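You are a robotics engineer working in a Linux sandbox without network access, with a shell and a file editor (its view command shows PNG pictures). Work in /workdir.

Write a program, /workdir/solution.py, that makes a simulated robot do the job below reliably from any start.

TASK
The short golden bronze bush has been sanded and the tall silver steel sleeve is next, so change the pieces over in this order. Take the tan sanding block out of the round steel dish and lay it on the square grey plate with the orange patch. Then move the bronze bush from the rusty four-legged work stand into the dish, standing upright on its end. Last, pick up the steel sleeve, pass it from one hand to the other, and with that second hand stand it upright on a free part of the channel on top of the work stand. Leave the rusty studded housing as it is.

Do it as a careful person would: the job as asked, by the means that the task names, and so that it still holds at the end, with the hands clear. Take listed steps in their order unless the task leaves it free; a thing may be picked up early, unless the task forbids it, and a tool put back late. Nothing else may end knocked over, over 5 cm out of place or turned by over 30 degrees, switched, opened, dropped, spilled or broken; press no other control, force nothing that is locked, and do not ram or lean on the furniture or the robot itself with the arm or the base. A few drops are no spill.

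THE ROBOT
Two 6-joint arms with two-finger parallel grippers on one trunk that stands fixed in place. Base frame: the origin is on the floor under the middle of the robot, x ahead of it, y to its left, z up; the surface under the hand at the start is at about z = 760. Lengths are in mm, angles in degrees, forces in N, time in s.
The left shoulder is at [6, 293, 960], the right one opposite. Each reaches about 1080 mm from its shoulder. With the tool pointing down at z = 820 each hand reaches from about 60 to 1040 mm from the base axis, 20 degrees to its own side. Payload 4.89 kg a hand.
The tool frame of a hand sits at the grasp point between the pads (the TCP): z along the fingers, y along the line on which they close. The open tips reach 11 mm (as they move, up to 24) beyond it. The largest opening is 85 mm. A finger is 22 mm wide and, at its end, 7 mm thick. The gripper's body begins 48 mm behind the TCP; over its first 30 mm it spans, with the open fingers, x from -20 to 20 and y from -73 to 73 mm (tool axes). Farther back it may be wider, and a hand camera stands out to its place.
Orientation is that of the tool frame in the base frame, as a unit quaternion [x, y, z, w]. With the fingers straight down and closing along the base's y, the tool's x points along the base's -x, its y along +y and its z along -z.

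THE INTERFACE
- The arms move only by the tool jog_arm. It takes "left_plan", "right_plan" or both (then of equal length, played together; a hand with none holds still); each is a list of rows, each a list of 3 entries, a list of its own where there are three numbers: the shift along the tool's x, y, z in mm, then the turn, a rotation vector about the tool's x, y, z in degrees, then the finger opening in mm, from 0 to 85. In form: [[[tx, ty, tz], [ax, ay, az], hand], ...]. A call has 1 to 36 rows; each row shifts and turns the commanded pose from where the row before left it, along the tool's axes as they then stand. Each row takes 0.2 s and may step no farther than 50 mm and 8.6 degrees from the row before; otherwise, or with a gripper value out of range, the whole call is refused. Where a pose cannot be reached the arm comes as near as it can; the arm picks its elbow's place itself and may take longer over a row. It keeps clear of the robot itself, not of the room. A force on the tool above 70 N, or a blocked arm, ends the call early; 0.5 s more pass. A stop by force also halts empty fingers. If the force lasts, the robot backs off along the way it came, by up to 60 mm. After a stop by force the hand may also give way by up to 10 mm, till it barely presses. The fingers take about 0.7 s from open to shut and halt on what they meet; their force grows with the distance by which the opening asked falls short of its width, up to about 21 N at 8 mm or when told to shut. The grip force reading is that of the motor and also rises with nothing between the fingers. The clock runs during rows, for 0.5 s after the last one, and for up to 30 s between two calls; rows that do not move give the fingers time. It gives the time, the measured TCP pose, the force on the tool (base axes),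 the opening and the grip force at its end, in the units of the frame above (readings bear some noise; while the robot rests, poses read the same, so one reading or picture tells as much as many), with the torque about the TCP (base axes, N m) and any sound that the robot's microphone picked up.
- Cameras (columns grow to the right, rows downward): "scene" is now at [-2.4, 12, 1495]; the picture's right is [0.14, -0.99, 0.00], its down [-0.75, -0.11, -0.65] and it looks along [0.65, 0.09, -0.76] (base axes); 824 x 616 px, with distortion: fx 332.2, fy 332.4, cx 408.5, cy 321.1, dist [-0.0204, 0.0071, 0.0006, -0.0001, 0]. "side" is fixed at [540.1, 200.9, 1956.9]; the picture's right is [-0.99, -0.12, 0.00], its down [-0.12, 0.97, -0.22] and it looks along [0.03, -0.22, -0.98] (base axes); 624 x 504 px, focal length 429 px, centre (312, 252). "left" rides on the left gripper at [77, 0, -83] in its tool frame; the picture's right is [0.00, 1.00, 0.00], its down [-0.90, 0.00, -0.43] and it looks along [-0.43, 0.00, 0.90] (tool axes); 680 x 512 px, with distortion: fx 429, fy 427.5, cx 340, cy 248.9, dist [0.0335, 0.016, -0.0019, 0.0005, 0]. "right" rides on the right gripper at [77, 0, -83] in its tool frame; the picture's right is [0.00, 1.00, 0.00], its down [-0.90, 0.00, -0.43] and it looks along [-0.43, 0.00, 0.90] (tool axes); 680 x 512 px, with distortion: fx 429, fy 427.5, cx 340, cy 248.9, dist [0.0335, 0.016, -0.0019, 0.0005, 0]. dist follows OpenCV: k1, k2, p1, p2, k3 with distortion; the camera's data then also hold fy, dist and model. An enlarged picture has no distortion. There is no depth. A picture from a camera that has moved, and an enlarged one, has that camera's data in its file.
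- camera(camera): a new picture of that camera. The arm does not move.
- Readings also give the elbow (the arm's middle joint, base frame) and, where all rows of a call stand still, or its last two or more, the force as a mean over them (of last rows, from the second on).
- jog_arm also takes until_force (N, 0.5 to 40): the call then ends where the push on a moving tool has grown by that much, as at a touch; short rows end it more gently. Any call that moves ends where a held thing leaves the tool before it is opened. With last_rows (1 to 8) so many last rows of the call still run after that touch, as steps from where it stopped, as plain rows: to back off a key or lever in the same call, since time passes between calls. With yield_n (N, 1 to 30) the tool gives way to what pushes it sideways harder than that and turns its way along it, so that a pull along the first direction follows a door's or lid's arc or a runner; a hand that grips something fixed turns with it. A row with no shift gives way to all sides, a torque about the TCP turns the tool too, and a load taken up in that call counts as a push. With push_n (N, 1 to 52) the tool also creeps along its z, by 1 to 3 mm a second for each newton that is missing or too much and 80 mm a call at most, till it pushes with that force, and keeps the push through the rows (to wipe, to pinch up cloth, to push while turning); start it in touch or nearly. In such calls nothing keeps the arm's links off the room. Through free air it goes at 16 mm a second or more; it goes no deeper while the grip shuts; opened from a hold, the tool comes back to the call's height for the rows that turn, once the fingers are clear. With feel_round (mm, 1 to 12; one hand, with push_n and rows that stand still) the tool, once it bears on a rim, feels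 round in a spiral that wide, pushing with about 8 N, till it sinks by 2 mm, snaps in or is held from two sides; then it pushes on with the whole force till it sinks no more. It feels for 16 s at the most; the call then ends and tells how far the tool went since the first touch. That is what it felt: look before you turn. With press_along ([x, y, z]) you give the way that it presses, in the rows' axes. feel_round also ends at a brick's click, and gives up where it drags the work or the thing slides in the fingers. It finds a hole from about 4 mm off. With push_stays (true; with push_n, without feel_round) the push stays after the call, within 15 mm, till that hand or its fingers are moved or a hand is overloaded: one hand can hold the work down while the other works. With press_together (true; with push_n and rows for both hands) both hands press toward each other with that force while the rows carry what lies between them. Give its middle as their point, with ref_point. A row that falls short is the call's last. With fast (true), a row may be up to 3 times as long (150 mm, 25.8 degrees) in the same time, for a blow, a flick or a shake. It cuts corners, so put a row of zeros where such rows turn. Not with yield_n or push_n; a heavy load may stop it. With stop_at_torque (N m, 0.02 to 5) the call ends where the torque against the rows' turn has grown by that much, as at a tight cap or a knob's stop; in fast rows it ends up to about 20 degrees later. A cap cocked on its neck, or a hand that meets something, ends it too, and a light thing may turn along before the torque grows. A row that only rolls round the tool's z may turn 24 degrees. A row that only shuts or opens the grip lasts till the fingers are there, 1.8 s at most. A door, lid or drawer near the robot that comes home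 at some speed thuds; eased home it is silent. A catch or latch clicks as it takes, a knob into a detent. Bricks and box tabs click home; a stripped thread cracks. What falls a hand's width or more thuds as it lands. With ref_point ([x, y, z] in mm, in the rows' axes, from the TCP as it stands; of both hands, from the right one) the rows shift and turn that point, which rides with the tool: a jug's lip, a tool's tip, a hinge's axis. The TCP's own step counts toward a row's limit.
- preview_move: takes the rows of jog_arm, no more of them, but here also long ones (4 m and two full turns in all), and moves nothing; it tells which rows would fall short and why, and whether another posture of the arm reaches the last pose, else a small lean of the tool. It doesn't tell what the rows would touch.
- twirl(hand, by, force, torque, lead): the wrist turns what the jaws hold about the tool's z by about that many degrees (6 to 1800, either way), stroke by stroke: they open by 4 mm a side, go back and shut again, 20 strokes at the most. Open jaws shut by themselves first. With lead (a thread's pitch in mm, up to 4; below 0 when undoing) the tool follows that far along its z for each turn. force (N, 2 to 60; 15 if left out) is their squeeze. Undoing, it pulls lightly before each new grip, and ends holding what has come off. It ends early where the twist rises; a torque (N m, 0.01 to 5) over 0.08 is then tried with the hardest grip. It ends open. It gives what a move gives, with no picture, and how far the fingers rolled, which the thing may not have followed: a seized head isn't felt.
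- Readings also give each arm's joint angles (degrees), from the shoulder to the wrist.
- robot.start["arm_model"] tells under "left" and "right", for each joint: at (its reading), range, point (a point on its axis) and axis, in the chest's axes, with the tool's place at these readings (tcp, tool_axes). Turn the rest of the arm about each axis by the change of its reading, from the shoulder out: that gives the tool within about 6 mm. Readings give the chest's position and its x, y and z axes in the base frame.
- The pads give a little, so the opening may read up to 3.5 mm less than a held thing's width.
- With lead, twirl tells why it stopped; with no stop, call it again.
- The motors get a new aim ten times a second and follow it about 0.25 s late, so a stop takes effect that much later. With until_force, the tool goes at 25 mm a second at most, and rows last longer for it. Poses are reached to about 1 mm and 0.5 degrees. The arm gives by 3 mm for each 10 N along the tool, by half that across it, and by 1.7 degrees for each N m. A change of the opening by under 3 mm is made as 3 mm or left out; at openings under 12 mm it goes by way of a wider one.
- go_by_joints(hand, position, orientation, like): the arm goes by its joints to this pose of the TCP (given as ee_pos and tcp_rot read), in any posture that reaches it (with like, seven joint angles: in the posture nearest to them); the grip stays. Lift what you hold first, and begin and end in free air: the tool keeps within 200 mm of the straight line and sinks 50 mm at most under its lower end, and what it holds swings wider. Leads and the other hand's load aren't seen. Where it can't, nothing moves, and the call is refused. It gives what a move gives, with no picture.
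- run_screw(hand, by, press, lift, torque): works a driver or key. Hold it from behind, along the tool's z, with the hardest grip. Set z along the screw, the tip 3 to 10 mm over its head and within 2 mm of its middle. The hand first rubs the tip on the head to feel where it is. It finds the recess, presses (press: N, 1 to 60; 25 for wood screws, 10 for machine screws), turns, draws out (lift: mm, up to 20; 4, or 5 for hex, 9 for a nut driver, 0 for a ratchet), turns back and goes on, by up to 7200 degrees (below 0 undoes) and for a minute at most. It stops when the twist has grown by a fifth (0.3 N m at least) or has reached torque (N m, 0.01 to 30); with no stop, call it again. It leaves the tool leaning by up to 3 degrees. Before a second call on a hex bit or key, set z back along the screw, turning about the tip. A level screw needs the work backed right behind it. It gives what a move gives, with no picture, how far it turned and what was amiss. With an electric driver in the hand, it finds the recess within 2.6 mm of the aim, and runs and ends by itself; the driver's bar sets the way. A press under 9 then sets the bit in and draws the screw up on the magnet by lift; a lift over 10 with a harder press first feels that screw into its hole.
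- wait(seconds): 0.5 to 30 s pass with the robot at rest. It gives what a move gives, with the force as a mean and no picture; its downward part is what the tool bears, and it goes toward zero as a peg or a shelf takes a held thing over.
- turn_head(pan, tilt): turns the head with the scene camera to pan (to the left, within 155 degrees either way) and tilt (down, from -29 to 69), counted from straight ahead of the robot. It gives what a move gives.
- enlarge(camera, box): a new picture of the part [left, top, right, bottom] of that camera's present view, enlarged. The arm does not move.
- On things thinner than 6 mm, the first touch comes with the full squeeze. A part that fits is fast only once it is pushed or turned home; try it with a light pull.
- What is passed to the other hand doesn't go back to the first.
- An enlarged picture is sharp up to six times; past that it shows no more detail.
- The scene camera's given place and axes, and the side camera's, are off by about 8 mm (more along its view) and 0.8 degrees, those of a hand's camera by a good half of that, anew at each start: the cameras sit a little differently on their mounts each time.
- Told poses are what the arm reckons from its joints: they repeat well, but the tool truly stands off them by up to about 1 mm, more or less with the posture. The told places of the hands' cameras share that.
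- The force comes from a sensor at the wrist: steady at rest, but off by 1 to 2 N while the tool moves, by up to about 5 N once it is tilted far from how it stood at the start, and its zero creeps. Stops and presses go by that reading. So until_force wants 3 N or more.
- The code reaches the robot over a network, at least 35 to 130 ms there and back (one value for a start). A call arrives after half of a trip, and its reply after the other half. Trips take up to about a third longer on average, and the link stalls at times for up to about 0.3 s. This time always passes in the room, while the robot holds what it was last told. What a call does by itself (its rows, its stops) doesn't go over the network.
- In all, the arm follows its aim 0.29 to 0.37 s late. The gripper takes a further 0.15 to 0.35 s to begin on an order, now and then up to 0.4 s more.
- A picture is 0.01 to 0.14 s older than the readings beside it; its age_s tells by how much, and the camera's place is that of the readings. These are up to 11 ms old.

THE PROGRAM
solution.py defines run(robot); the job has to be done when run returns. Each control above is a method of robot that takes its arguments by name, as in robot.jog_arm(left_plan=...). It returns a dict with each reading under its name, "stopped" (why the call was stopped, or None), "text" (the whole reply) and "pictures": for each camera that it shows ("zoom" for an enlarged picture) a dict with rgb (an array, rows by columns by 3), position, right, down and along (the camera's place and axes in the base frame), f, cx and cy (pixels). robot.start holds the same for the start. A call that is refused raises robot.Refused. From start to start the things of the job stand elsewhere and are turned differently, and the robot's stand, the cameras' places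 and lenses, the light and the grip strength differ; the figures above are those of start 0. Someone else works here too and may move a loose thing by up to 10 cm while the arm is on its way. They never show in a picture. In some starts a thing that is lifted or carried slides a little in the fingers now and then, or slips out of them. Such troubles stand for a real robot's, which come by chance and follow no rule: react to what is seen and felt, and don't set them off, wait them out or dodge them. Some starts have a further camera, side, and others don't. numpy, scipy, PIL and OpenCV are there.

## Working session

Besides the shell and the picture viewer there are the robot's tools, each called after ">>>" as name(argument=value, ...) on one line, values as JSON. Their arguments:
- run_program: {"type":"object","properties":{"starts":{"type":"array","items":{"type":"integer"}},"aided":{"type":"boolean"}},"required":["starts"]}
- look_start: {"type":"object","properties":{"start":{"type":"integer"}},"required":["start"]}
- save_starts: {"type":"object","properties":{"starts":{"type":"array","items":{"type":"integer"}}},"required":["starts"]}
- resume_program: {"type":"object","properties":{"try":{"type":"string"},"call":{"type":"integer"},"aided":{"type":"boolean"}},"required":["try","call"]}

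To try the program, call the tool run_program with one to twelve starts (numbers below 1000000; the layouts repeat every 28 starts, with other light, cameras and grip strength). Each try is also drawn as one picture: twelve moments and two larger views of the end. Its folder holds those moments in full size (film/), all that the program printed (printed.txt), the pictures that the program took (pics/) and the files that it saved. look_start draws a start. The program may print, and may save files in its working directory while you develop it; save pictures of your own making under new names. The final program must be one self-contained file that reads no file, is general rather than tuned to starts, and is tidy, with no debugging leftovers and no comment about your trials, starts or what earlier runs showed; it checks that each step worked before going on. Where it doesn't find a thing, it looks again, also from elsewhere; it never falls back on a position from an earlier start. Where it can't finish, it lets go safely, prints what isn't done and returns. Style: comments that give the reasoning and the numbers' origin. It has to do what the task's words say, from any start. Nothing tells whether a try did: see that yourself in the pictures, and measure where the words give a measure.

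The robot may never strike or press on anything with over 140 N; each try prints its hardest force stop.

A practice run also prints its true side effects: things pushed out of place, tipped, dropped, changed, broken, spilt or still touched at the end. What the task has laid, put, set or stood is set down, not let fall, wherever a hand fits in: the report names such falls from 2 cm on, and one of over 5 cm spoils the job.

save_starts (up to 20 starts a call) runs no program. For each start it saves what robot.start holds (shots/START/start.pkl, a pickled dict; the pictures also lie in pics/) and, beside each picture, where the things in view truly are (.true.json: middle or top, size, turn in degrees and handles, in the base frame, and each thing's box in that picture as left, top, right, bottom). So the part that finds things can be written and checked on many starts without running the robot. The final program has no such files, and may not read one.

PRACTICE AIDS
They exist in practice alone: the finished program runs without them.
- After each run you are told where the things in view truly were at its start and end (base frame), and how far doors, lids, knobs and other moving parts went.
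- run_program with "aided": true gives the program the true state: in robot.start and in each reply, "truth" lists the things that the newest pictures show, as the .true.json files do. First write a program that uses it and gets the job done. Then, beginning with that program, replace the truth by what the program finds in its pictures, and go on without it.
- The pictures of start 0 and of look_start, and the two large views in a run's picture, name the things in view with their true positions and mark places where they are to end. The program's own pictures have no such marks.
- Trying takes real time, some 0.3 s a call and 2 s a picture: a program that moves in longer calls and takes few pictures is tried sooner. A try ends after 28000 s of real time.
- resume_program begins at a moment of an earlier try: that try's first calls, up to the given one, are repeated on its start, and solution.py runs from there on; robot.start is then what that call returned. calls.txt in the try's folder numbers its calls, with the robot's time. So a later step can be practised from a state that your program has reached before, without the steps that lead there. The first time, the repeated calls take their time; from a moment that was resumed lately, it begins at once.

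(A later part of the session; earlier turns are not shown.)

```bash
        distances += [thing.distance(points) for shape, thing in self.things.items() if shape not in without]
        for other in self.arms:
            if arm and other is not arm:
                body = other.body()
                near = ((points > body[:, :3].min(0) - 150) & (points < body[:, :3].max(0) + 150)).all(1)
                distances.append(np.full(len(points), 150.0))
                distances[-1][near] = (cdist(points[near], body[:, :3]) - body[:, 3]).min(1)
        return np.stack([(d.reshape(radii.shape) - radii).min(-1) for d in distances], -1)

    def cost(self, arm, poses, own, lift=0, without=(), alone=False):
        """The cost of coming to each pose along the fingers and, with `lift`, from above."""
        ways = [backed(poses, k * RUN_UP) for k in (0, 0.1, 0.25, 0.5, 1)]
        ways += [raised(poses, k * lift) for k in (0.3, 1) if lift]
        cost = strain(arm, np.array(ways)).max(0)
        able = cost < BARRED
        if able.any():
            gaps = self.gaps(arm.balls(np.array(ways)[:, able], own), None if alone else arm, without)
            cost[able] += crowding(gaps.min(0))
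        for pose in self.failed:  # what has failed once is tried another way, if there is one
            cost += 60 * np.exp(-((wrapped(poses - pose) / (30, 30, 30, 15, 15)) ** 2).sum(-1))
        return cost

    def grips(self, arm, thing, height, tilt):
        """All grips of a thing, the best first. A standing tube is best held `height` above its
        middle; `tilt` is the best tilt of the hand once the thing is upright."""
        shape, axis = thing.shape, thing.axes[:, 2] * np.copysign(1, thing.axes[2, 2])
        tilts = np.arange(-75, 76, 5)
        # A family is: point, the same in the tool's axes, headings, width, openings, surcharge.
        if shape is BLOCK:  # across its width, with the tips 6 mm short of its underside
            families = [(thing.centre, (0, 0, -10), bearing(thing.axes[:, 0]) + np.array([0, 180]), 62, (78, 85), 0)]
        elif thing.lean() < 6:
            width, point = 2 * shape.radius, thing.centre + height * axis
            families = [(point, (0, 0, 8), ALL_WAYS, width, (width + 16, width + 26, WIDEST), 0)]
            if shape is BUSH:  # by its wall, a finger in the bore, where there is no room round it
                wall, point = (shape.radius + shape.bore) / 2, thing.centre + (shape.end - 8) * axis
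                families += [(point, (0, side * wall, 16), ALL_WAYS, 4.5, (22,), 25) for side in (-1, 1)]
        else:  # by its middle, so that it doesn't swing; the tips stay 5 mm off what it lies on
            width, along = 2 * shape.radius, bearing(axis) + np.array([0, 180])
            families = [(thing.centre, (0, 0, 11), along, width, (width + 16, width + 26, WIDEST), 0)]
            if shape is BUSH and thing.lean() > 75:  # by its ends, only to bring it into the open
                families += [(thing.centre + 6 * UP, (0, 0, 8), along + 90, 2 * shape.end, (66, 80), 0)]
        grips = []
        for point, inside, headings, width, openings, surcharge in families:
            poses = poses_at(point, np.array(inside, float), headings, tilts)
            for opening in openings:
                costs = self.cost(arm, poses, gripper_balls(opening, width), lift=40)
                for pose, cost in zip(poses[costs < BARRED], costs[costs < BARRED]):
                    axes = tool_axes(pose)
                    load = Thing(shape, (thing.centre - pose[:3]) @ axes, axes.T @ thing.axes)
                    final = upright_tilt(load)
                    cost += surcharge + 0.3 * abs((pose[4] if final is None else final) - tilt)
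                    cost += 0.03 * abs(arm.unwound(pose)[3] - arm.joints(pose)[0])
                    grips.append(Grip(cost, arm, pose, opening, width, load))
        return sorted(grips, key=lambda grip: grip.cost)

    def poses_for(self, grip, spot, headings):
        """Poses that put the load's foot on the spot: upright, unless it is held by its ends."""
        tilt = upright_tilt(grip.load)
        tilt = grip.pose[4] if tilt is None else tilt
        standing = Thing(grip.load.shape, spot, tool_axes(np.r_[spot, 0, tilt]) @ grip.load.axes).resting(spot)
        return poses_at(standing.centre, grip.load.centre, headings, [tilt])

    def setting(self, grip, place):
        """The cost and the pose of the best way to set a load down there and let it go."""
        poses = self.poses_for(grip, place.spot, ALL_WAYS)
        costs = self.cost(grip.arm, poses, gripper_balls(grip.opening, grip.width), lift=place.hover,
                          without=[grip.load.shape], alone=True)
        costs += 0.03 * np.abs([grip.arm.unwound(pose)[3] - grip.arm.unwound(grip.pose)[3] for pose in poses])
        return costs.min(), poses[costs.argmin()]

    def open_spots(self, shape):
        """Spots on the bench within the reach of both hands, and the risk of each: what falls
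        there may roll to an edge or against another thing."""
        spots = square(300, 40) * (0.6, 1.1, 0) + (590, 60, BENCH)
        room = np.min([self.lookup(self.bare, spots)]
                      + [thing.distance(spots + 10 * UP) for other, thing in self.things.items()
                         if other is not shape], axis=0)
        spots, room = spots[room > 45], room[room > 45]
        return spots, 100 * np.exp(-room / 60)

    def spare_place(self, thing):
        spots, risks = self.open_spots(thing.shape)
        if not len(spots):
            raise Stuck("no part of the bench is free")
        return Place(None, spots[np.argmin(risks + 0.05 * np.linalg.norm(spots - thing.centre, axis=1))], 25)

    def meeting(self, grip, taker, tilt, drop, goal):
        """The cost and the giver's pose of the best hand-over on the way to the goal. The taker
        comes at `tilt` from 150 degrees round, `drop` lower: that leaves 15 mm between the hands."""
        spots, costs = self.open_spots(SLEEVE)
        costs = costs + 0.06 * (np.linalg.norm(spots - grip.pose[:3], axis=1) + np.linalg.norm(spots - goal, axis=1))
        best = BARRED, None
        for k in np.argsort(costs)[:40]:
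            gives = self.poses_for(grip, spots[k] + 45 * UP, np.arange(-180, 180, 15))
            takes = np.vstack([poses_at(pose[:3] - drop * UP, np.zeros(3), [pose[3] + 150 * grip.arm.side], [tilt])
                               for pose in gives])
            total = costs[k] + sum(self.cost(arm, poses, gripper_balls(WIDEST, grip.width), without=[SLEEVE], alone=True)
                                   for arm, poses in ((grip.arm, gives), (taker, takes)))
            total += 0.1 * np.abs(wrapped(gives[:, 3] + 75 * grip.arm.side))  # each from its own side
            if total.min() < best[0]:
                best = total.min(), gives[total.argmin()]
        return best

    def route(self, arm, start, goal, own, load=None, cruise=0.0):
        """Poses, a row apart, from start to goal, slower where there is less room.

        An empty hand goes high, over anything that may have been moved. A load goes with its foot
        at `cruise` wherever it can, so that it has little way to fall, and round things rather
        than over them. Each of five bends in plan gets its best profile in height.
        """
        start, goal = arm.unwound(start), arm.unwound(goal)
        without = [load.shape] if load else []
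        levels = np.arange(BENCH + 10, 1320, 12.0)
        levels = np.unique(np.r_[levels[np.abs(levels[:, None] - (start[2], goal[2])).min(1) > 3], start[2], goal[2]])
        low, high = np.minimum(*np.indices((len(levels),) * 2)), np.maximum(*np.indices((len(levels),) * 2))
        way = goal - start
        share = np.r_[0, np.linspace(0, 1, int(max(np.linalg.norm(way[:2]), 3 * np.abs(way[3:]).max()) / 22) + 4), 1]
        best = np.inf, None
        for bend in (0, -70, 70, -150, 150):
            track = start + np.outer(share, way)
            track[:, :3] += np.outer(bend * np.sin(np.pi * share), turned(bearing(way))[:, 1])
            grid = np.repeat(track[:, None], len(levels), axis=1)
            grid[..., 2] = levels
            gap = self.gaps(arm.balls(grid, own), arm, without).min(-1)
            price = 1 + 300 * (gap < -4) + 300 * (arm.joints(grid)[2] < -6)
            if load:
                foot = grid[..., 2] + (tool_axes(track)[:, 2] @ load.balls()[:, :3].T - load.balls()[:, 3]).min(1)[:, None]
                price = price + (np.maximum(30 - gap, 0) / 5) ** 2 + np.maximum((foot - cruise) / 40, (cruise - foot) / 4)
                price += np.maximum(80 - self.lookup(self.bare, track[:, :3]), 0)[:, None] / 25
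            else:
                price = price + (np.maximum(60 - gap, 0) / 12) ** 2 + np.maximum(1020 - levels, 0) / 50
            total, origins = np.where(levels == start[2], 0, np.inf), []
            for k in range(1, len(track)):
                summed = np.r_[0, np.cumsum(price[k - 1] + price[k]) / 2]
                stride = np.hypot(np.linalg.norm((track[k] - track[k - 1]) * (1, 1, 0, 2, 2)), levels[high] - levels[low])
                through = total[:, None] + stride * (summed[high + 1] - summed[low]) / (high + 1 - low)
                origins.append(through.argmin(0))
                total = through.min(0)
            chosen = [int(np.argmax(levels == goal[2]))]
            if total[chosen[0]] < best[0]:
                for origin in origins[::-1]:
                    chosen.insert(0, origin[chosen[0]])
                best = total[chosen[-1]], grid[np.arange(len(track)), chosen]
            if bend == 0 and not load and (gap[np.arange(len(track)), chosen] > 40).all():
                break  # nothing is in the way
        return self.paced(arm, best[1], own, without, 28 if load else 45)

    def paced(self, arm, corners, own, without, longest):
        """Cuts a path into rows. The arm lags and so rounds corners by about a third of a row;
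        therefore no row is longer than the gap where it is."""
        marks = np.r_[0, np.cumsum(np.linalg.norm(np.diff(corners, axis=0) * (1, 1, 1, 5, 5), axis=1) + 1e-6)]
        fine = np.linspace(0, marks[-1], int(marks[-1] / 4) + 2)
        path = np.column_stack([np.interp(fine, marks, column) for column in corners.T])
        gap = self.gaps(arm.balls(path, own), arm, without).min(-1)
        if gap.min() < min(gap[0], gap[-1], 0) - 4:
            raise Setback(f"there is no clear way for the {arm.name} hand")
        rows = np.cumsum((fine[1] - fine[0]) / np.clip(ndimage.minimum_filter1d(gap, 5), 5, longest))
        ticks = np.linspace(rows[0], rows[-1], int(rows[-1] - rows[0]) + 2)[1:]
        return np.column_stack([np.interp(ticks, rows, column) for column in path.T])
E
sed -i 's/^from scipy.spatial.transform/from scipy.spatial.distance import cdist\nfrom scipy.spatial.transform/' src/a_head.py
cat > src/f_job.py <<'E'


# ----------------------------------------------------------------------------------- the job

# Out of the head's sight of the bench, and well above all that stands on it.
PARKED = {"left": (450, 420, 1230, 0, 0), "right": (400, -300, 1230, 0, 0)}
# Views from 550 mm up that overlap three deep; the headings differ so that a camera's shift can
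# be told from its turn. They are given for the left hand and mirrored for the right.
SURVEY = [(540, 340, 1200, 40, -20), (710, 330, 1190, 0, -5), (670, 130, 1190, -45, -15), (520, 140, 1200, -90, -25)]
# The sleeve weighs 12 N and hangs straight when held above its middle. The giver takes it 27 mm
# under its top; the taker comes in flatter, 51 mm lower. The bush's top 7 mm clear the low wall.
GIVER_HEIGHT, GIVER_TILT, TAKER_HEIGHT, TAKER_TILT = 58, 45, 7, 70
BUSH_HEIGHT, BUSH_TILT, BLOCK_TILT = 11, 35, -15
STEPS = {BLOCK: "lay the sanding block on the grey plate", BUSH: "stand the bronze bush in the dish",
         SLEEVE: "pass the steel sleeve from hand to hand and stand it on the channel"}


def attitudes(shape, tier):
    """How a thing may be turned: as it should stand (tier 0), fallen over (1) or aslant (2).
    The turns are spaced so that its ends move by about 8 mm from one to the next."""
    if shape is STAND:  # its low wall faces the robot
        return [[turned(yaw) for yaw in range(-45, 46, 3)], [], []][tier]
    if shape is PLATE:
        return [[turned(yaw) for yaw in range(0, 90, 6)], [], []][tier]
    if shape is DISH:
        return [[np.eye(3)], [], []][tier]
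    step = 15 if shape is BUSH else 6
    if shape is BLOCK:
        return [[turned(yaw) for yaw in range(0, 180, step)], [],
                [turned(yaw, *lean) for yaw in range(0, 360, 9) for lean in ((12, 0), (24, 0), (0, 15), (0, 30))]][tier]
    return [[np.eye(3)], [turned(yaw, 90) for yaw in range(0, 180, step)],
            [turned(yaw, lean) for lean in (20, 35, 50, 65, 78) for yaw in range(0, 360, step + 3)]][tier]


class Job:
    def __init__(self, robot):
        self.robot, self.readings = robot, dict(robot.start)
        self.left, self.right = self.arms = [Arm(robot, self.readings, name) for name in ("left", "right")]
        self.room = Room(self.arms)
        self.things = self.room.things
        self.mounts = {camera: np.zeros(6) for camera in ("left", "right", "scene")}
        self.grips = {}         # by arm, the grip that it holds with
        self.set_down = set()   # what has been set down by hand and not been lifted since
        self.passed = False     # the left hand has had the sleeve from the right
        self.overview = None

    # Looking

    def view(self, camera, reply, key):
        self.readings.update(reply)
        hiding = np.vstack([arm.body() for arm in self.arms])
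        return View(reply["pictures"][key], self.mounts[camera], hiding)

    def hand_view(self, arm):
        return self.view(arm.name, self.robot.camera(camera=arm.name), arm.name)

    def head_view(self, centre, reach):
        """The head's picture, enlarged to `reach` mm round a point."""
        pixel, depth = self.overview.project(np.array(centre, float))
        size = np.array(self.overview.free.shape[::-1])
        half = size / size[1] * np.clip(reach * self.overview.matrix[0, 0] / depth, size[1] / 12, size[1] / 2)
        middle = np.clip(pixel, half, size - half)
        box = [int(round(edge)) for edge in np.r_[middle - half, middle + half]]
        return self.view("scene", self.robot.enlarge(camera="scene", box=box), "zoom")

    def bench_views(self):
        return [self.head_view((640, y, BENCH + 50), 330) for y in (230, -190)]

    def survey_views(self):
        """Views of the whole bench from each free hand, with the camera's name."""
        for arm in self.arms:
            if not arm.load:
                for pose in SURVEY:
                    self.travel(arm, np.array(pose, float) * (1, arm.side, 1, arm.side, 1))
                    yield arm.name, self.hand_view(arm)
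                self.park(arm)

    def close_views(self, point, count=2):
        """Views of a point from 300 mm off, as steep as can be and at least 35 degrees apart."""
        arms = [arm for arm in self.arms if not arm.load]
        poses = poses_at(point, CAMERA_AT + 300 * CAMERA_AIM, range(-180, 180, 15), range(-25, 45, 10))
        aims = tool_axes(poses) @ CAMERA_AIM
        rays = np.insert(point - np.linspace(45, 260, 20)[:, None] * aims[:, None], 3, 0, axis=2)
        hidden = self.room.gaps(rays, without=STEPS).min(-1) < 8
        costs = [strain(arm, poses) + 40 * hidden + 0.3 * poses[:, 4] + 0.03 * np.abs(poses[:, 3])
                 + crowding(self.room.gaps(arm.balls(poses, gripper_balls(WIDEST, WIDEST))) - 30) for arm in arms]
        arm, cost = min(zip(arms, costs), key=lambda pair: np.sort(pair[1])[:10].mean())
        for other in arms:
            if other is not arm:
                self.park(other)
        views = []
        while len(views) < count and cost.min() < BARRED:
            self.travel(arm, poses[cost.argmin()])
            views.append(self.hand_view(arm))
            cost = cost + 3 * np.maximum(35 - np.degrees(np.arccos(np.clip(aims @ aims[cost.argmin()], -1, 1))), 0)
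        return views

    def footings(self, shape, around):
        """Middles of 140 mm tiles on which a thing may rest: everywhere, or just round a point."""
        floor = {STAND: CHANNEL_FLOOR, PLATE: PLATE_TOP, DISH: DISH_FLOOR}.get(shape, BENCH)
        tiles = [(x, y, floor) for x in np.arange(400, 1150, 140) for y in np.arange(-560, 600, 140)]
        if around is not None:
            tiles = [(*around[:2], floor)]
        if shape in STEPS:
            borne = [self.things[support].centre for support in (DISH, PLATE) if support in self.things]
            borne += [self.things[STAND].placed(shift) for shift in square(140, 140)]
            tiles += [tile for tile in borne if around is None or np.linalg.norm((tile - around)[:2]) < 130]
        return np.array(tiles, float)

    def guesses(self, views, shape, around=None):
        """The likeliest places of a thing, the best first. Odd attitudes, which are many, are
        tried only while no plainer one convinces, and the oddest only round a point."""
        grain = 7 if shape is STAND else 4 if shape is BUSH else 5
        found = []
        for tier in range(2 if around is None else 3):
            seeds = [Thing(shape, spot, axes) for axes in attitudes(shape, tier) for spot in self.footings(shape, around)]
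            if shape in STEPS:
                seeds = [seed.resting(seed.centre) for seed in seeds]
            hits = search(views[:3] if len(seeds) > 600 else views, seeds, square(70, grain), grain, keep=6)
            found += [self.settled(views, hit) for hit in hits]
            if shape in STEPS:  # it isn't inside the clutter or another thing
                found = [hit for hit in found if self.room.gaps(np.r_[hit.centre, 0][None], without=[shape]).min() > 4]
            if any(hit.score > SURE + 0.12 for hit in found):
                break
        return sorted(found, key=lambda hit: -hit.score)

    def settled(self, views, thing, grains=(3.0, 1.0)):
        """Refines a place as far as the views allow. One side tells where a thing rests and which
        way it points; only views from two sides tell its height and its lean."""
        round_one = thing.shape is DISH or isinstance(thing.shape, Tube) and thing.lean() < 1
        plain = fit(views, thing, spins=() if round_one else [UP], grains=grains)
        sides = [unit(view.position - thing.centre) for view in views if plain.in_sight([view]) > 0.5]
        if thing.shape not in STEPS or plain.score < 0.2 or not any(a @ b < 0.92 for a in sides for b in sides):
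            return plain
        free = fit(views, plain, np.eye(3), plain.axes.T[:3 if thing.shape is BLOCK else 2], (4.0, 2.0, 1.0))
        slight = abs(free.lean() - plain.lean()) < 6 and abs(free.centre[2] - plain.centre[2]) < 5
        return plain if slight and min(plain.lean(), 90 - plain.lean()) < 1 or free.score < plain.score + 0.02 else free

    def tracked(self, views, thing, reach=10):
        """The thing, if the views show it within `reach` of where it is thought to be."""
        grain = 2 if reach <= 10 else 4
        hit = search(views, [thing], square(reach, grain), grain)[0]
        seen = self.settled(views[:1], hit, (2.0, 0.7)) if len(views) == 1 else self.settled(views, hit)
        return seen if seen.score > SURE and np.linalg.norm(seen.centre - thing.centre) < reach + 5 else None

    def locate(self, shape, views):
        """Finds a thing: in these views, else from near its last place, else in a new survey.
        A guess that few views bear out is first looked at from close by."""
        last = self.things.pop(shape, None)
        for source in range(3):
            if source == 1:
                views = self.close_views(last.centre, 3) if last else self.bench_views()
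            elif source == 2:
                views = self.bench_views() + [view for _, view in self.survey_views()]
            guesses = self.guesses(views, shape, last.centre if last and source == 1 else None)
            for k, guess in enumerate(guesses[:4]):
                if guess.score < 0.2 or any(np.linalg.norm(guess.centre - g.centre) < 40 for g in guesses[:k]):
                    continue
                if guess.score < SURE + 0.08 or guess.in_sight(views) < 2.5:
                    self.things[shape] = guess  # the hand keeps off it while it looks
                    close = self.close_views(guess.centre) + [self.head_view(guess.centre, 160)]
                    del self.things[shape]
                    guess = next(iter(self.guesses(close, shape, guess.centre)), None)
                if guess and guess.score > SURE:
                    self.things[shape] = guess
                    return
        raise Stuck(f"the {shape.name} is nowhere to be seen")

    def survey(self):
        """Calibrates the cameras, finds the things and maps the clutter."""
        self.readings.update(self.robot.turn_head(pan=0, tilt=45))  # it stays so, as calibrated
        for arm in self.arms:
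            self.park(arm)
        self.overview = self.view("scene", self.robot.camera(camera="scene"), "scene")
        named = [("scene", view) for view in self.bench_views()] + list(self.survey_views())
        cameras, views = [name for name, _ in named], [view for _, view in named]
        self.mounts, agreeing = calibrate(views, cameras)
        if agreeing < 100:  # a sound survey has over a thousand
            raise Stuck("the cameras' views of the bench don't agree")
        for shape in (STAND, DISH, PLATE, SLEEVE):
            self.locate(shape, views)
        block = self.guesses(views, BLOCK, self.things[DISH].centre)
        if block and block[0].score > SURE:
            self.things[BLOCK] = block[0]
        else:
            self.locate(BLOCK, views)
        self.room.map_clutter(views)
        self.survey_stand()

    def survey_stand(self):
        """The gaps in the channel are a finger wide, so it is measured from close by."""
        for count in (2, 4):
            stand = self.things[STAND]
            views = self.close_views(stand.placed(np.array([0, 20, 40.0])), count) + [self.head_view(stand.centre, 200)]
            stand = self.things[STAND] = fit(views, stand, spins=[UP])
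            seeds = [Thing(HOUSING, stand.centre + HOUSING_TOP * UP, stand.axes @ turned(0, k * HOUSING_LEAN)) for k in (-1, 1)]
            housing = fit(views, search(views, seeds, square(CHANNEL_END, 3) * (0.25, 1, 0) @ stand.axes.T, 3)[0])
            if min(stand.score, housing.score) > SURE:
                self.things[HOUSING] = housing
                return self.locate(BUSH, views)
        raise Stuck("the channel and the housing can't be made out")

    def take_stock(self):
        """With the free hands out of the way, checks every loose thing and finds what has gone."""
        for arm in self.arms:
            if not arm.load:
                self.park(arm)
        views = self.bench_views()
        for shape in (DISH, PLATE, BLOCK, BUSH, SLEEVE):
            if not any(arm.load and arm.load.shape is shape for arm in self.arms):
                thing = self.things.get(shape)
                seen = thing and (self.tracked(views, thing) or self.tracked([self.head_view(thing.centre, 140)], thing))
                if not seen:
                    self.locate(shape, views)
                elif np.linalg.norm(seen.centre - thing.centre) > 4:  # less is the head's own error
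                    self.things[shape] = seen

    # Moving

    def travel(self, arm, goal, cruise=0.0):
        own = gripper_balls(arm.width(), arm.width())
        if arm.load:
            own = np.vstack([own, arm.load.balls()])
        if arm.follow(self.room.route(arm, arm.pose(), goal, own, arm.load, cruise)):
            raise Setback(f"the {arm.name} arm met something on its way")

    def park(self, arm):
        goal = np.array(PARKED[arm.name], float)
        if np.abs(arm.pose() - goal).max() > 5:
            self.travel(arm, goal)
        if arm.opening != WIDEST:
            arm.fingers(WIDEST)

    def grasp(self, grip):
        """Comes to a thing in short guarded stages, sees after each that it is still there, and
        closes on it. No stage is long enough to push the sleeve over, should it have been moved."""
        arm, shape = grip.arm, grip.load.shape
        self.travel(arm, backed(grip.pose, RUN_UP))
        if arm.opening != grip.opening:
            arm.fingers(grip.opening)
        pose, stages = grip.pose, (RUN_UP, 80, 52, 26, 0)
        try:
            for stage in stages:
                if stage < RUN_UP and arm.go(backed(pose, stage), 5, until_force=6):
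                    self.room.failed.append(pose)
                    raise Setback(f"the {arm.name} hand touched something on its way to the {shape.name}")
                thing, view = self.things[shape], self.hand_view(arm)
                seen = self.tracked([view], thing)
                if not seen or stage < 50 and np.linalg.norm(seen.centre - thing.centre) > 5:
                    raise Setback(f"the {shape.name} isn't where it was")
                self.things[shape], axes = seen, seen.axes @ grip.load.axes.T
                if stage:
                    pose = pose_of(seen.centre - axes @ grip.load.centre, axes)
            arm.fingers(0)
            if not grip.width - 4 < arm.width() < grip.width + 6:  # the pads give by up to 3.5 mm
                self.room.failed.append(pose)
                arm.fingers(grip.opening)
                raise Setback(f"the {arm.name} hand got no proper hold of the {shape.name}")
        except Setback:
            arm.go(backed(pose, RUN_UP), 10)
            raise
        arm.hold(self.things.pop(shape))
        arm.load.centre[1], arm.load_width = grip.load.centre[1], arm.width()  # the pads centre it
        self.grips[arm] = grip._replace(pose=pose, load=arm.load)
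        self.set_down.discard(shape)

    def check_load(self, arm, views):
        """Measures how the load now sits: it may have slid down or swung between the pads."""
        held, (_, axes) = arm.held(), arm.frame()
        seeds = [Thing(held.shape, held.centre, Rotation.from_rotvec(angle * axes[:, 1], degrees=True).as_matrix() @ held.axes)
                 for angle in range(-24, 25, 4)]
        shifts = np.array([down * -UP + on * np.cross(axes[:, 1], UP) for down in range(-4, 33, 3) for on in range(-9, 10, 3)])
        seen = fit(views, search(views, seeds, shifts, 3)[0], axes.T[[0, 2]], [axes[:, 1]])
        if seen.score > max(SURE, held.scores(views, 2.0)[0] + 0.05):
            arm.hold(seen)
            self.grips[arm] = self.grips[arm]._replace(load=arm.load)

    def place_for(self, shape):
        if shape is BLOCK:
            return Place(PLATE, self.things[PLATE].centre, 28)
        if shape is BUSH:
            return Place(DISH, self.things[DISH].centre, 50)  # 22 mm over the dish's rim
        stand = self.things[STAND]
        housing = stand.local(self.things[HOUSING].centre)[1]
        side = -np.copysign(1, housing)  # half way from the housing's flank to the farther end
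        return Place(STAND, stand.placed(np.array([0, (housing + side * (55 + CHANNEL_END)) / 2, 0])), 40)

    def put(self, arm, place):
        """Carries the load to its place, checks both, and lowers it until it touches."""
        shape, loose = arm.load.shape, place.support in (DISH, PLATE)
        cost, pose = self.room.setting(self.grips[arm], place)
        if cost >= BARRED:
            place = self.room.spare_place(arm.held())
            pose, loose = self.room.setting(self.grips[arm], place)[1], False
        self.travel(arm, raised(pose, place.hover), min(place.spot[2], BENCH + 14) + place.hover)
        for height in (10, 0):
            views = [self.hand_view(arm), self.head_view(arm.held().centre, 190)]
            self.check_load(arm, views)
            if loose:
                support = self.tracked(views, self.things[place.support])
                if not support:
                    arm.go(raised(arm.pose(), 60), 10)
                    self.travel(arm, self.room.setting(self.grips[arm], self.room.spare_place(arm.held()))[1]
                                + (0, 0, 60, 0, 0), BENCH + 60)
                    raise Setback(f"the {place.support.name} isn't where it was")
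                place = place._replace(spot=support.centre)
            pose = self.room.poses_for(self.grips[arm], place.spot, [pose[3]])[0]
            if height:
                arm.go(np.r_[pose[:2], arm.pose()[2], pose[3:]], 8)
                if arm.go(raised(pose, height), 5, until_force=4):
                    break
        touched = arm.go(raised(pose, -12), 2, until_force=4)
        if not touched or arm.held().foot() > place.spot[2] + 12:
            self.room.failed.append(pose)
            arm.go(raised(arm.pose(), 30), 6)
            raise Setback(f"the {shape.name} didn't come to rest at the right height")
        self.release(arm, place.spot[2])
        self.set_down.add(shape)

    def release(self, arm, floor):
        """Opens the hand on a load that rests on the level `floor`, and draws back."""
        thing, grip = arm.held(), self.grips.pop(arm)
        lean = 90 if thing.lean() > 45 else 0
        flat = turned(bearing(thing.axes[:, 2 if lean else 0]), lean)
        self.things[thing.shape] = Thing(thing.shape, thing.centre, flat).resting(np.r_[thing.centre[:2], floor])
        arm.load = None
        arm.fingers(grip.opening)
        arm.go(backed(arm.pose(), 25), 5)
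        arm.go(backed(arm.pose(), RUN_UP - 25), 15)

    def fetch(self, shape, arms, height, tilt):
        """Picks a thing up and puts it in its place or, if no grip serves for both, in the open."""
        holder = next((arm for arm in arms if arm.load), None)
        if holder:
            return self.put(holder, self.place_for(shape))
        thing = self.things[shape]
        grips = [grip for arm in arms for grip in self.room.grips(arm, thing, height, tilt)[:60]]
        self.carry_out(grips, [(0, self.place_for(shape)), (50, self.room.spare_place(thing))])

    def carry_out(self, grips, places):
        """Does the cheapest of these grips and places; each place comes with a surcharge."""
        plans = [(grip.cost + self.room.setting(grip, place)[0] + surcharge, grip, place)
                 for grip in grips for surcharge, place in places
                 if place.support is None or upright_tilt(grip.load) is not None]
        cost, grip, place = min(plans, key=lambda plan: plan[0], default=(BARRED, None, None))
        if cost >= BARRED:
            raise Stuck("no hand can get a grip of the next thing where it lies")
        self.grasp(grip)
        self.put(grip.arm, place)

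    def hand_over(self):
        """The right hand picks the sleeve up and gives it to the left, which reaches the channel."""
        giver, taker, goal = self.right, self.left, self.place_for(SLEEVE).spot
        meet = taker, TAKER_TILT, GIVER_HEIGHT - TAKER_HEIGHT, goal
        if not giver.load:
            sleeve = self.things[SLEEVE]
            grips = self.room.grips(giver, sleeve, GIVER_HEIGHT, GIVER_TILT) if sleeve.lean() < 6 else []
            grips = [grip for grip in grips if 35 <= grip.pose[4] <= 55]
            if not grips:  # it lies, or stands out of reach: first stand it up in the open
                grips = [grip._replace(cost=grip.cost + 30 * (arm is taker))
                         for arm in self.arms for grip in self.room.grips(arm, sleeve, GIVER_HEIGHT, GIVER_TILT)[:60]]
                return self.carry_out(grips, [(0, self.room.spare_place(sleeve))])
            grip = min(grips, key=lambda grip: grip.cost + 0.1 * abs(wrapped(grip.pose[3] - 70)))
            cost, pose = self.room.meeting(grip, *meet)
            if cost < BARRED:
                self.grasp(grip)
        else:
            cost, pose = self.room.meeting(self.grips[giver], *meet)
        if cost >= BARRED:
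            raise Stuck("there is no room for the hands to meet")
        self.travel(giver, pose, BENCH + 40)
        self.check_load(giver, [self.hand_view(giver), self.head_view(giver.held().centre, 160)])
        sleeve = self.things[SLEEVE] = giver.held()
        try:
            height = giver.frame()[0][2] - sleeve.centre[2] - GIVER_HEIGHT + TAKER_HEIGHT
            grips = [grip for grip in self.room.grips(taker, sleeve, height, TAKER_TILT) if grip.pose[4] >= 60]
            if not grips:
                self.put(giver, self.room.spare_place(sleeve))
                raise Setback("the left hand has no room beside the right one")
            self.grasp(grips[0])
        finally:
            if giver.load:
                self.things.pop(SLEEVE, None)
        giver.load = None
        giver.fingers(WIDEST)
        giver.go(backed(giver.pose(), RUN_UP), 15)
        taker.fingers(0)  # a Setback, unless it still has the sleeve
        self.passed = True
        self.park(giver)
        self.check_load(taker, [self.hand_view(taker), self.head_view(taker.held().centre, 160)])
        self.put(taker, self.place_for(SLEEVE))

    def after_slip(self, arm):
        """Lets the thing come to rest, rises clear of it, and notes where to look for it first."""
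        thing, arm.load = arm.held(), None
        self.readings.update(self.robot.wait(seconds=3))
        arm.go(raised(backed(arm.pose(), 40), 60), 10, until_force=10)
        below = np.arange(thing.foot(), BENCH - 10, -5.0)
        column = np.c_[np.tile(thing.centre[:2], (len(below), 1)), below, np.zeros(len(below))]
        floor = below[np.argmax(self.room.gaps(column[:, None]).min(-1) < 4)]
        self.things[thing.shape] = thing.resting(np.r_[thing.centre[:2], floor])

    # The order of work

    def done(self, shape):
        """Whether a thing was set down by hand and now stands or lies flat, well within its place."""
        if shape not in self.set_down or shape not in self.things or shape is SLEEVE and not self.passed:
            return False
        thing, place = self.things[shape], self.place_for(shape)
        off = thing.resting(place.spot).centre - thing.centre
        return thing.lean() < 6 and abs(off[2]) < 6 and np.hypot(*off[:2]) < 28

    def work(self):
        self.survey()
        for _ in range(30):
            try:
                self.take_stock()
                held = [arm.load.shape for arm in self.arms if arm.load]
                shape = next(iter(held + [shape for shape in STEPS if not self.done(shape)]), None)
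                if shape is None:
                    return
                if shape is BLOCK:
                    self.fetch(BLOCK, self.arms, 0, BLOCK_TILT)
                elif shape is BUSH:
                    self.fetch(BUSH, self.arms, BUSH_HEIGHT, BUSH_TILT)
                elif self.passed or self.left.load:  # what was passed doesn't go back
                    self.fetch(SLEEVE, [self.left], TAKER_HEIGHT, TAKER_TILT)
                else:
                    self.hand_over()
            except Setback as setback:
                print(f"Trying again: {setback}.")
                if isinstance(setback, Slipped):
                    self.after_slip(setback.arm)
        raise Stuck("too many tries went wrong")

    def leave(self):
        """Sets down whatever a hand still holds, and takes both hands clear."""
        for arm in self.arms:
            try:
                if arm.load:
                    arm.go(raised(arm.pose(), BENCH - 10 - arm.held().foot()), 3, until_force=4)
                    self.release(arm, arm.held().foot())
                self.park(arm)
            except (Setback, self.robot.Refused) as why:
                print(f"The {arm.name} hand stays where it is: {why}.")


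def run(robot):
    job = Job(robot)
    try:
        job.work()
        print("Done: the block is on the plate, the bush in the dish and the sleeve on the channel.")
    except (Stuck, Setback, robot.Refused) as why:
        print(f"Can't finish: {why}.")
        for shape, step in STEPS.items():
            if not job.done(shape):
                print(f"Not done: {step}.")
    job.leave()
E
cat > dbg.py <<'E'


# ---- development logging (not part of the final program)
import time as _time, pickle as _pickle, traceback as _tb
np.set_printoptions(precision=1, suppress=True, linewidth=200)
_LOG = open('log.txt', 'w')
_J = []
def _l(*a):
    print(f"[{_J[0].readings['time_s']:6.1f}]" if _J else '', *a, file=_LOG, flush=True)
def _t(t):
    return 'None' if t is None else f"{t.shape.name.split()[-1]}{t.centre} lean{t.lean():.0f} yaw{bearing(t.axes[:, 2 if t.lean() > 6 and t.shape is not BLOCK else 0]):.0f} s{t.score:.2f}"
def _wrap(cls, name, show):
    f = getattr(cls, name)
    def g(self, *a, **k):
        t = _time.process_time()
        try:
            r = f(self, *a, **k)
        except Exception as e:
            _l(name, 'RAISED', repr(e)); raise
        s = show(self, r, *a, **k)
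        if s: _l(name, s, f'({_time.process_time() - t:.1f}s)' if _time.process_time() - t > 1 else '')
        return r
    setattr(cls, name, g)
_n = [0]
def _view(s, r, cam, reply, key):
    _n[0] += 1
    _pickle.dump(dict(key=key, cam=cam, pos=r.told[0], hiding=np.vstack([a.body() for a in s.arms]), time=s.readings['time_s']), _VF); _VF.flush()
_VF = open('views.pkl', 'wb')
_wrap(Job, 'view', _view)
_wrap(Job, 'guesses', lambda s, r, v, sh, around=None: f"{len(v)}v {around} " + ' | '.join(_t(t) for t in r[:3]))
_settled = Job.settled
def _s2(self, *a, **k):
    _last[0] = _settled(self, *a, **k); return _last[0]
_last = [None]
Job.settled = _s2
_wrap(Job, 'tracked', lambda s, r, v, t, reach=10: f"{len(v)}v {'OK' if r else 'NO'} {_t(_last[0])} d{_last[0].centre - t.centre} vis{t.in_sight(v):.1f}")
_wrap(Job, 'check_load', lambda s, r, arm, v: f"{_t(arm.held())} in tool {arm.load.centre} s{arm.held().scores(v, 2.0)[0]:.2f}")
_wrap(Job, 'survey_stand', lambda s, r: f"{_t(s.things[STAND])} {_t(s.things[HOUSING])} mounts {s.mounts}")
_wrap(Room, 'map_clutter', lambda s, r, v: (_pickle.dump((s.clutter[:, :, ::2].astype(np.float16), s.bare), open('clutter.pkl', 'wb')), 'ok')[1])
_wrap(Room, 'grips', lambda s, r, arm, *a: f"{arm.name} {len(r)} " + ' | '.join(f"{g.cost:.0f} {g.pose[3:]} o{g.opening:.0f}" for g in r[:3]))
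_wrap(Room, 'meeting', lambda s, r, *a: f"{r}")
_wrap(Room, 'route', lambda s, r, arm, a, b, own, load=None, cruise=0: f"{arm.name} {len(r)} rows to {b} gap {s.gaps(arm.balls(r, own), arm, [load.shape] if load else []).min(-1)[::max(1, len(r) // 8)].round()}" + (f" via {r[::max(1, len(r) // 6), :3].round().astype(int).tolist()}" if load else ''))
_wrap(Arm, 'jog', lambda s, r, rows, **k: f"{s.name} {len(rows)} {s.pose()} w{s.width():.1f} F{np.array(s.readings[s.name + '_ft_force'])} {(s.readings['stopped'] or '')[:60]}")
_g = Job.grasp
def _g2(self, grip):
    _l('GRASP', grip.arm.name, grip.load.shape.name, f'{grip.cost:.0f}', grip.pose, grip.opening, grip.width); return _g(self, grip)
Job.grasp = _g2
_i = Job.__init__
def _i2(self, robot):
    _i(self, robot); _J.append(self)
Job.__init__ = _i2
E
cat > build.sh <<'E'
#!/bin/sh
cd /workdir; cat src/*.py > solution.py
[ "$1" = final ] || cat dbg.py $1 >> solution.py
python -m pyflakes solution.py 2>/dev/null; python -c "import ast;ast.parse(open('solution.py').read())"
E
chmod +x build.sh && ./build.sh && wc solution.py && python - <<'E'
from t_common import *
import pickle
d=pickle.load(open('shots/0/start.pkl','rb'))
for n in('left','right'):
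    a=Arm(None,d,n);p=a.pose();print(p,a.joints(p),d[n+'_elbow'])
E
```

```text
 1328  8996 72859 solution.py
[ 358.3  148.4 1288.8   -0.    -0.1] (np.float64(-22.994724964022573), (array([ 358.8,  148.4, 1530.8]), array([ 267. ,  187.3, 1531. ]), array([ 319.1,  310.1, 1531. ]), array([ -13.2,  451. , 1377.5]), array([ -67.1,  324. , 1377.5]), array([  6.1, 293. , 960. ])), np.float64(168.42195917942286)) [-15.9, 445.1, 1376.8]
[ 445.8 -162.2 1227.3    0.2    0.2] (np.float64(17.092680831093794), (array([ 444.8, -162.2, 1469.3]), array([ 349.5, -191.5, 1468.9]), array([ 388.7, -318.9, 1468.9]), array([  22.9, -431.4, 1383.2]), array([ -17.7, -299.5, 1383.2]), array([  19.4, -288.1,  960. ])), np.float64(190.7783595359781)) [21.2, -425.2, 1382.8]
```

```bash
cd /workdir && wc -l src/*.py dbg.py
```

```text
   56 src/a_head.py
  167 src/b_view.py
  205 src/c_shapes.py
  164 src/d_arm.py
  227 src/e_room.py
  458 src/f_job.py
   51 dbg.py
 1328 total
```

>>> run_program(starts=[5])

```text
start 5: the program ran to its end; ended at 84 s after 38 calls; force stops 0; side effects: none; picture: runs/011_start5/film.png
truly, at the start (base frame, mm): sanding block middle [580.0, 100.0, 793.0], turned -90.0 degrees; motor base plate middle [506.0, -276.0, 767.0], turned -105.0 degrees; bronze bush middle [933.0, 207.0, 990.0], turned -90.0 degrees; nut dish top [580.0, 100.0, 774.0], turned -90.0 degrees; shaft sleeve middle [486.0, 427.0, 845.0], turned 167.0 degrees
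truly, at the end (base frame, mm): sanding block middle [580.0, 100.0, 793.0], turned -90.0 degrees; motor base plate middle [506.0, -276.0, 767.0], turned -105.0 degrees; bronze bush middle [933.0, 207.0, 990.0], turned -90.0 degrees; nut dish top [580.0, 100.0, 774.0], turned -90.0 degrees; shaft sleeve middle [486.0, 427.0, 845.0], turned 167.0 degrees; work stand channel top [951.0, 140.0, 965.0], turned -75.0 degrees; lattice gate middle [577.0, -586.0, 1183.0], turned to 0.0 degrees (shut 32.0, open -35.0); slatted gate leaf middle [464.0, -641.0, 1186.0], turned to 0.0 degrees (shut 0.0, open 170.0)
truly, parts that move: lattice gate turns from 32 (shut) to -35 (open) degrees: 0 at the start, 0 to 0 on the way, 0 at the end; slatted gate leaf turns from 0 (shut) to 170 (open) degrees: 0 at the start, 0 to 0 on the way, 0 at the end
Can't finish: no hand can get a grip of the next thing where it lies.
Not done: lay the sanding block on the grey plate.
Not done: stand the bronze bush in the dish.
Not done: pass the steel sleeve from hand to hand and stand it on the channel.
```

```bash
cd /workdir && ls runs/011_start5 && cut -c1-330 runs/011_start5/log.txt
```

```text
calls.txt
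clutter.pkl
film
film.png
log.txt
pics
printed.txt
solution.py
views.pkl
[   1.2] route left 4 rows to [ 450.  420. 1230.    0.    0.] gap [100. 100. 100. 100.] 
[   3.0] jog left 4 [ 449.9  419.8 1230.1   -0.     0.1] w85.0 F[-0.1 -0.2  0. ]  
[   3.0] route right 4 rows to [ 400. -300. 1230.    0.    0.] gap [100. 100. 100. 100.] 
[   4.5] jog right 4 [ 399.9 -299.9 1229.2   -0.1    0.2] w85.0 F[0.  1.  0.6]  
[   4.5] route left 6 rows to [ 540.  340. 1200.   40.  -20.] gap [100. 100. 100. 100. 100. 100.] 
[   6.9] jog left 6 [ 540.5  339.8 1199.7   39.8  -20.1] w85.0 F[-0.3 -0.2  0.5]  
[   6.9] route left 7 rows to [ 710.  330. 1190.    0.   -5.] gap [100. 100. 100. 100. 100. 100. 100.] 
[   9.2] jog left 7 [ 709.9  330.7 1189.3    0.1   -5.2] w85.0 F[-0.4  0.  -0.2]  
[   9.2] route left 7 rows to [ 670.  130. 1190.  -45.  -15.] gap [100. 100. 100. 100. 100. 100. 100.] 
[  11.4] jog left 7 [ 670.6  130.  1189.7  -45.1  -15. ] w85.0 F[-0.4  0.3 -0.3]  
[  11.4] route left 7 rows to [ 520.  140. 1200.  -90.  -25.] gap [100. 100. 100. 100. 100. 100. 100.] 
[  13.7] jog left 7 [ 519.7  139.8 1200.3  -89.9  -25. ] w85.0 F[ 0.   0.1 -1.2]  
[  13.7] route left 13 rows to [ 450.  420. 1230.    0.    0.] gap [100. 100. 100. 100. 100. 100. 100. 100. 100. 100. 100. 100. 100.] 
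[  17.2] jog left 13 [ 449.5  419.9 1230.1   -0.2    0. ] w85.0 F[-0.4  0.3  0. ]  
[  17.2] route right 7 rows to [ 540. -340. 1200.  -40.  -20.] gap [100. 100. 100. 100. 100. 100. 100.] 
[  19.4] jog right 7 [ 540.  -340.3 1200.3  -39.9  -20.1] w85.0 F[-1.2  0.6  1.5]  
[  19.4] route right 7 rows to [ 710. -330. 1190.   -0.   -5.] gap [100. 100. 100. 100. 100. 100. 100.] 
[  21.7] jog right 7 [ 710.1 -330.6 1189.6   -0.1   -5.2] w85.0 F[-1.5  0.8  0.4]  
[  21.7] route right 7 rows to [ 670. -130. 1190.   45.  -15.] gap [100. 100. 100. 100. 100. 100. 100.] 
[  24.0] jog right 7 [ 669.4 -130.1 1189.7   45.   -15. ] w85.0 F[-1.6  1.4  0.9]  
[  24.0] route right 7 rows to [ 520. -140. 1200.   90.  -25.] gap [100. 100. 100. 100. 100. 100. 100.] 
[  26.2] jog right 7 [ 520.7 -140.9 1200.3   90.1  -24.7] w85.0 F[-1.2  2.1 -0.1]  
[  26.2] route right 12 rows to [ 400. -300. 1230.    0.    0.] gap [100. 100. 100. 100. 100. 100. 100. 100. 100. 100. 100. 100.] 
[  29.6] jog right 12 [ 399.  -299.2 1229.4   -0.2    0.1] w85.0 F[-0.8  0.2  0.4]  
[  29.6] guesses 10v None stand[953.2 140.8 965. ] lean0 yaw15 s0.61 | stand[953.2 140.8 965. ] lean0 yaw15 s0.61 | stand[934.7 208.3 965. ] lean0 yaw15 s0.25 (23.0s)
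[  29.6] guesses 10v None dish[581.1  99.1 774. ] lean0 yaw0 s0.60 | dish[578.1 103.7 774. ] lean0 yaw0 s0.37 | dish[689.1 451.5 774. ] lean0 yaw0 s0.28 (2.4s)
[  29.6] guesses 10v None plate[ 507.6 -277.6  774. ] lean0 yaw75 s0.61 | plate[1152.7  124.4  774. ] lean0 yaw16 s0.19 | plate[586.7  96.9 774. ] lean0 yaw18 s0.18 (13.5s)
[  29.6] guesses 10v None sleeve[487.2 427.8 845. ] lean0 yaw0 s0.65 | sleeve[ 789.9 -583.8  851.8] lean1 yaw0 s0.24 | sleeve[1133.8 -552.6  845. ] lean0 yaw0 s0.18 (6.8s)
[  29.6] route left 7 rows to [ 514.8  411.8 1036.5  -30.   -25. ] gap [100. 100. 100. 100. 100. 100. 100.] 
[  61.8] jog left 7 [ 515.2  412.6 1036.6  -29.7  -25.1] w85.0 F[ 0.5 -0.6 -0.4]  
[  61.8] route left 12 rows to [ 437.8  342.4 1012.2   60.    15. ] gap [ 97.  95.  94.  81.  80.  80.  81.  85.  90.  97. 100. 100.] 
[  65.2] jog left 12 [ 437.6  341.9 1012.3   59.9   15.2] w85.0 F[0.7 0.3 0.1]  
[  65.2] guesses 3v [487.2 427.8 845. ] sleeve[487.3 427.8 845. ] lean0 yaw0 s0.68 
[  65.2] guesses 10v [581.1  99.1 774. ] block[581.9 100.  791.9] lean1 yaw90 s0.73 | block[582.  100.4 789. ] lean0 yaw90 s0.61 | block[560.   75.4 789. ] lean0 yaw179 s0.16 (3.3s)
[  65.2] map_clutter ok (3.4s)
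[  65.2] route left 13 rows to [ 821.8  160.1 1152.5    0.    25. ] gap [100. 100. 100. 100. 100.  88.  84.  99.  92.  87.  85.  84.  84.] 
[  75.5] jog left 13 [ 823.2  161.1 1150.3    0.1   24.8] w85.0 F[ 0.7  0.3 -0.2]  
[  75.5] route left 6 rows to [ 858.8  249.3 1152.5  -45.    25. ] gap [80. 80. 80. 82. 84. 90.] 
[  77.7] jog left 6 [ 858.2  249.  1153.1  -45.    25. ] w85.0 F[-0.3 -0.2  0.3]  
[  77.7] guesses 3v None bush[935.3 208.3 990. ] lean0 yaw0 s0.53 | bush[823.5 152.  785. ] lean0 yaw0 s0.15 | bush[950.6  27.9 990. ] lean0 yaw0 s0.06 (1.9s)
[  77.7] survey_stand stand[952.6 140.9 965. ] lean0 yaw15 s0.56 housing[ 981.7  106.7 1037. ] lean24 yaw15 s0.52 mounts {'left': array([ 2.3, -2. , -6.1, -0.5, -0.5,  0.1]), 'right': array([-1.7, -3.5, -7. ,  0.2, -0.2,  0.5]), 'scene': array([ 4.8,  0.7,  0.7,  0.2, -0.2,  0.1])} (2.5s)
[  77.7] route left 12 rows to [ 450.  420. 1230.    0.    0.] gap [100.  96.  92.  92. 100. 100. 100. 100. 100. 100. 100. 100.] 
[  83.4] jog left 12 [ 450.2  420.1 1228.5   -0.1    0.5] w85.0 F[ 0.2 -0.5 -0.2]  
[  83.4] tracked 2v OK dish[581.   99.4 774. ] lean0 yaw0 s0.55 d[-0.1  0.4  0. ] vis2.0 
[  83.4] tracked 2v OK plate[ 507.3 -277.6  774. ] lean0 yaw75 s0.65 d[-0.3  0.   0. ] vis1.0 
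[  83.4] tracked 2v OK block[581.9  99.9 791.9] lean1 yaw90 s0.79 d[-0.  -0.2  0. ] vis2.0 
[  83.4] tracked 2v NO bush[938.9 209.  990. ] lean0 yaw0 s0.30 d[3.6 0.7 0. ] vis1.5 
[  83.4] tracked 1v OK bush[938.2 208.3 990. ] lean0 yaw0 s0.47 d[ 2.9 -0.   0. ] vis1.0 
[  83.4] tracked 2v OK sleeve[487.3 427.8 845. ] lean0 yaw0 s0.70 d[0. 0. 0.] vis1.0 
[  83.4] grips left 0  
[  83.4] grips right 0  
```

```bash
cd /workdir && sed -i 's/families = \[(thing.centre, (0, 0, -10)/families = [(thing.centre, (0, 0, 10)/' src/e_room.py && sed -i 's/thing.centre) > 4:  # less is the head/thing.centre) > 7:  # less may be the head/' src/f_job.py && ./build.sh && cat > lg.sh <<'E'
#!/bin/sh
# lg.sh RUN [from-time] : compact log
awk -v t=${2:-0} '{s=$0; sub(/^\[ */,"",s); if (s+0>=t) print}' /workdir/runs/$1/log.txt | grep -v -E "${3:-route (left|right) [0-9]+ rows to \[ *4[05]0\.}" | sed 's/  */ /g; s/\[ /[/g' | cut -c1-${4:-260}
E
chmod +x lg.sh
```

```text
(no output)
```

>>> run_program(starts=[5])

```text
start 5: the program ran to its end; ended at 243 s after 137 calls; force stops 0; side effects: none; picture: runs/012_start5/film.png
truly, at the start (base frame, mm): sanding block middle [580.0, 100.0, 793.0], turned -90.0 degrees; motor base plate middle [506.0, -276.0, 767.0], turned -105.0 degrees; bronze bush middle [933.0, 207.0, 990.0], turned -90.0 degrees; nut dish top [580.0, 100.0, 774.0], turned -90.0 degrees; shaft sleeve middle [486.0, 427.0, 845.0], turned 167.0 degrees
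truly, at the end (base frame, mm): sanding block middle [507.0, -272.0, 789.0], turned -90.0 degrees; motor base plate middle [506.0, -276.0, 767.0], turned -105.0 degrees; bronze bush middle [581.0, 101.0, 799.0], turned -89.0 degrees; nut dish top [581.0, 100.0, 774.0], turned -90.0 degrees; shaft sleeve middle [932.0, 209.0, 1050.0], turned -118.0 degrees; lattice gate middle [577.0, -586.0, 1183.0], turned to 0.0 degrees (shut 32.0, open -35.0); slatted gate leaf middle [464.0, -641.0, 1186.0], turned to 0.0 degrees (shut 0.0, open 170.0)
truly, parts that move: lattice gate turns from 32 (shut) to -35 (open) degrees: 0 at the start, 0 to 0 on the way, 0 at the end; slatted gate leaf turns from 0 (shut) to 170 (open) degrees: 0 at the start, 0 to 0 on the way, 0 at the end
Done: the block is on the plate, the bush in the dish and the sleeve on the channel.
```

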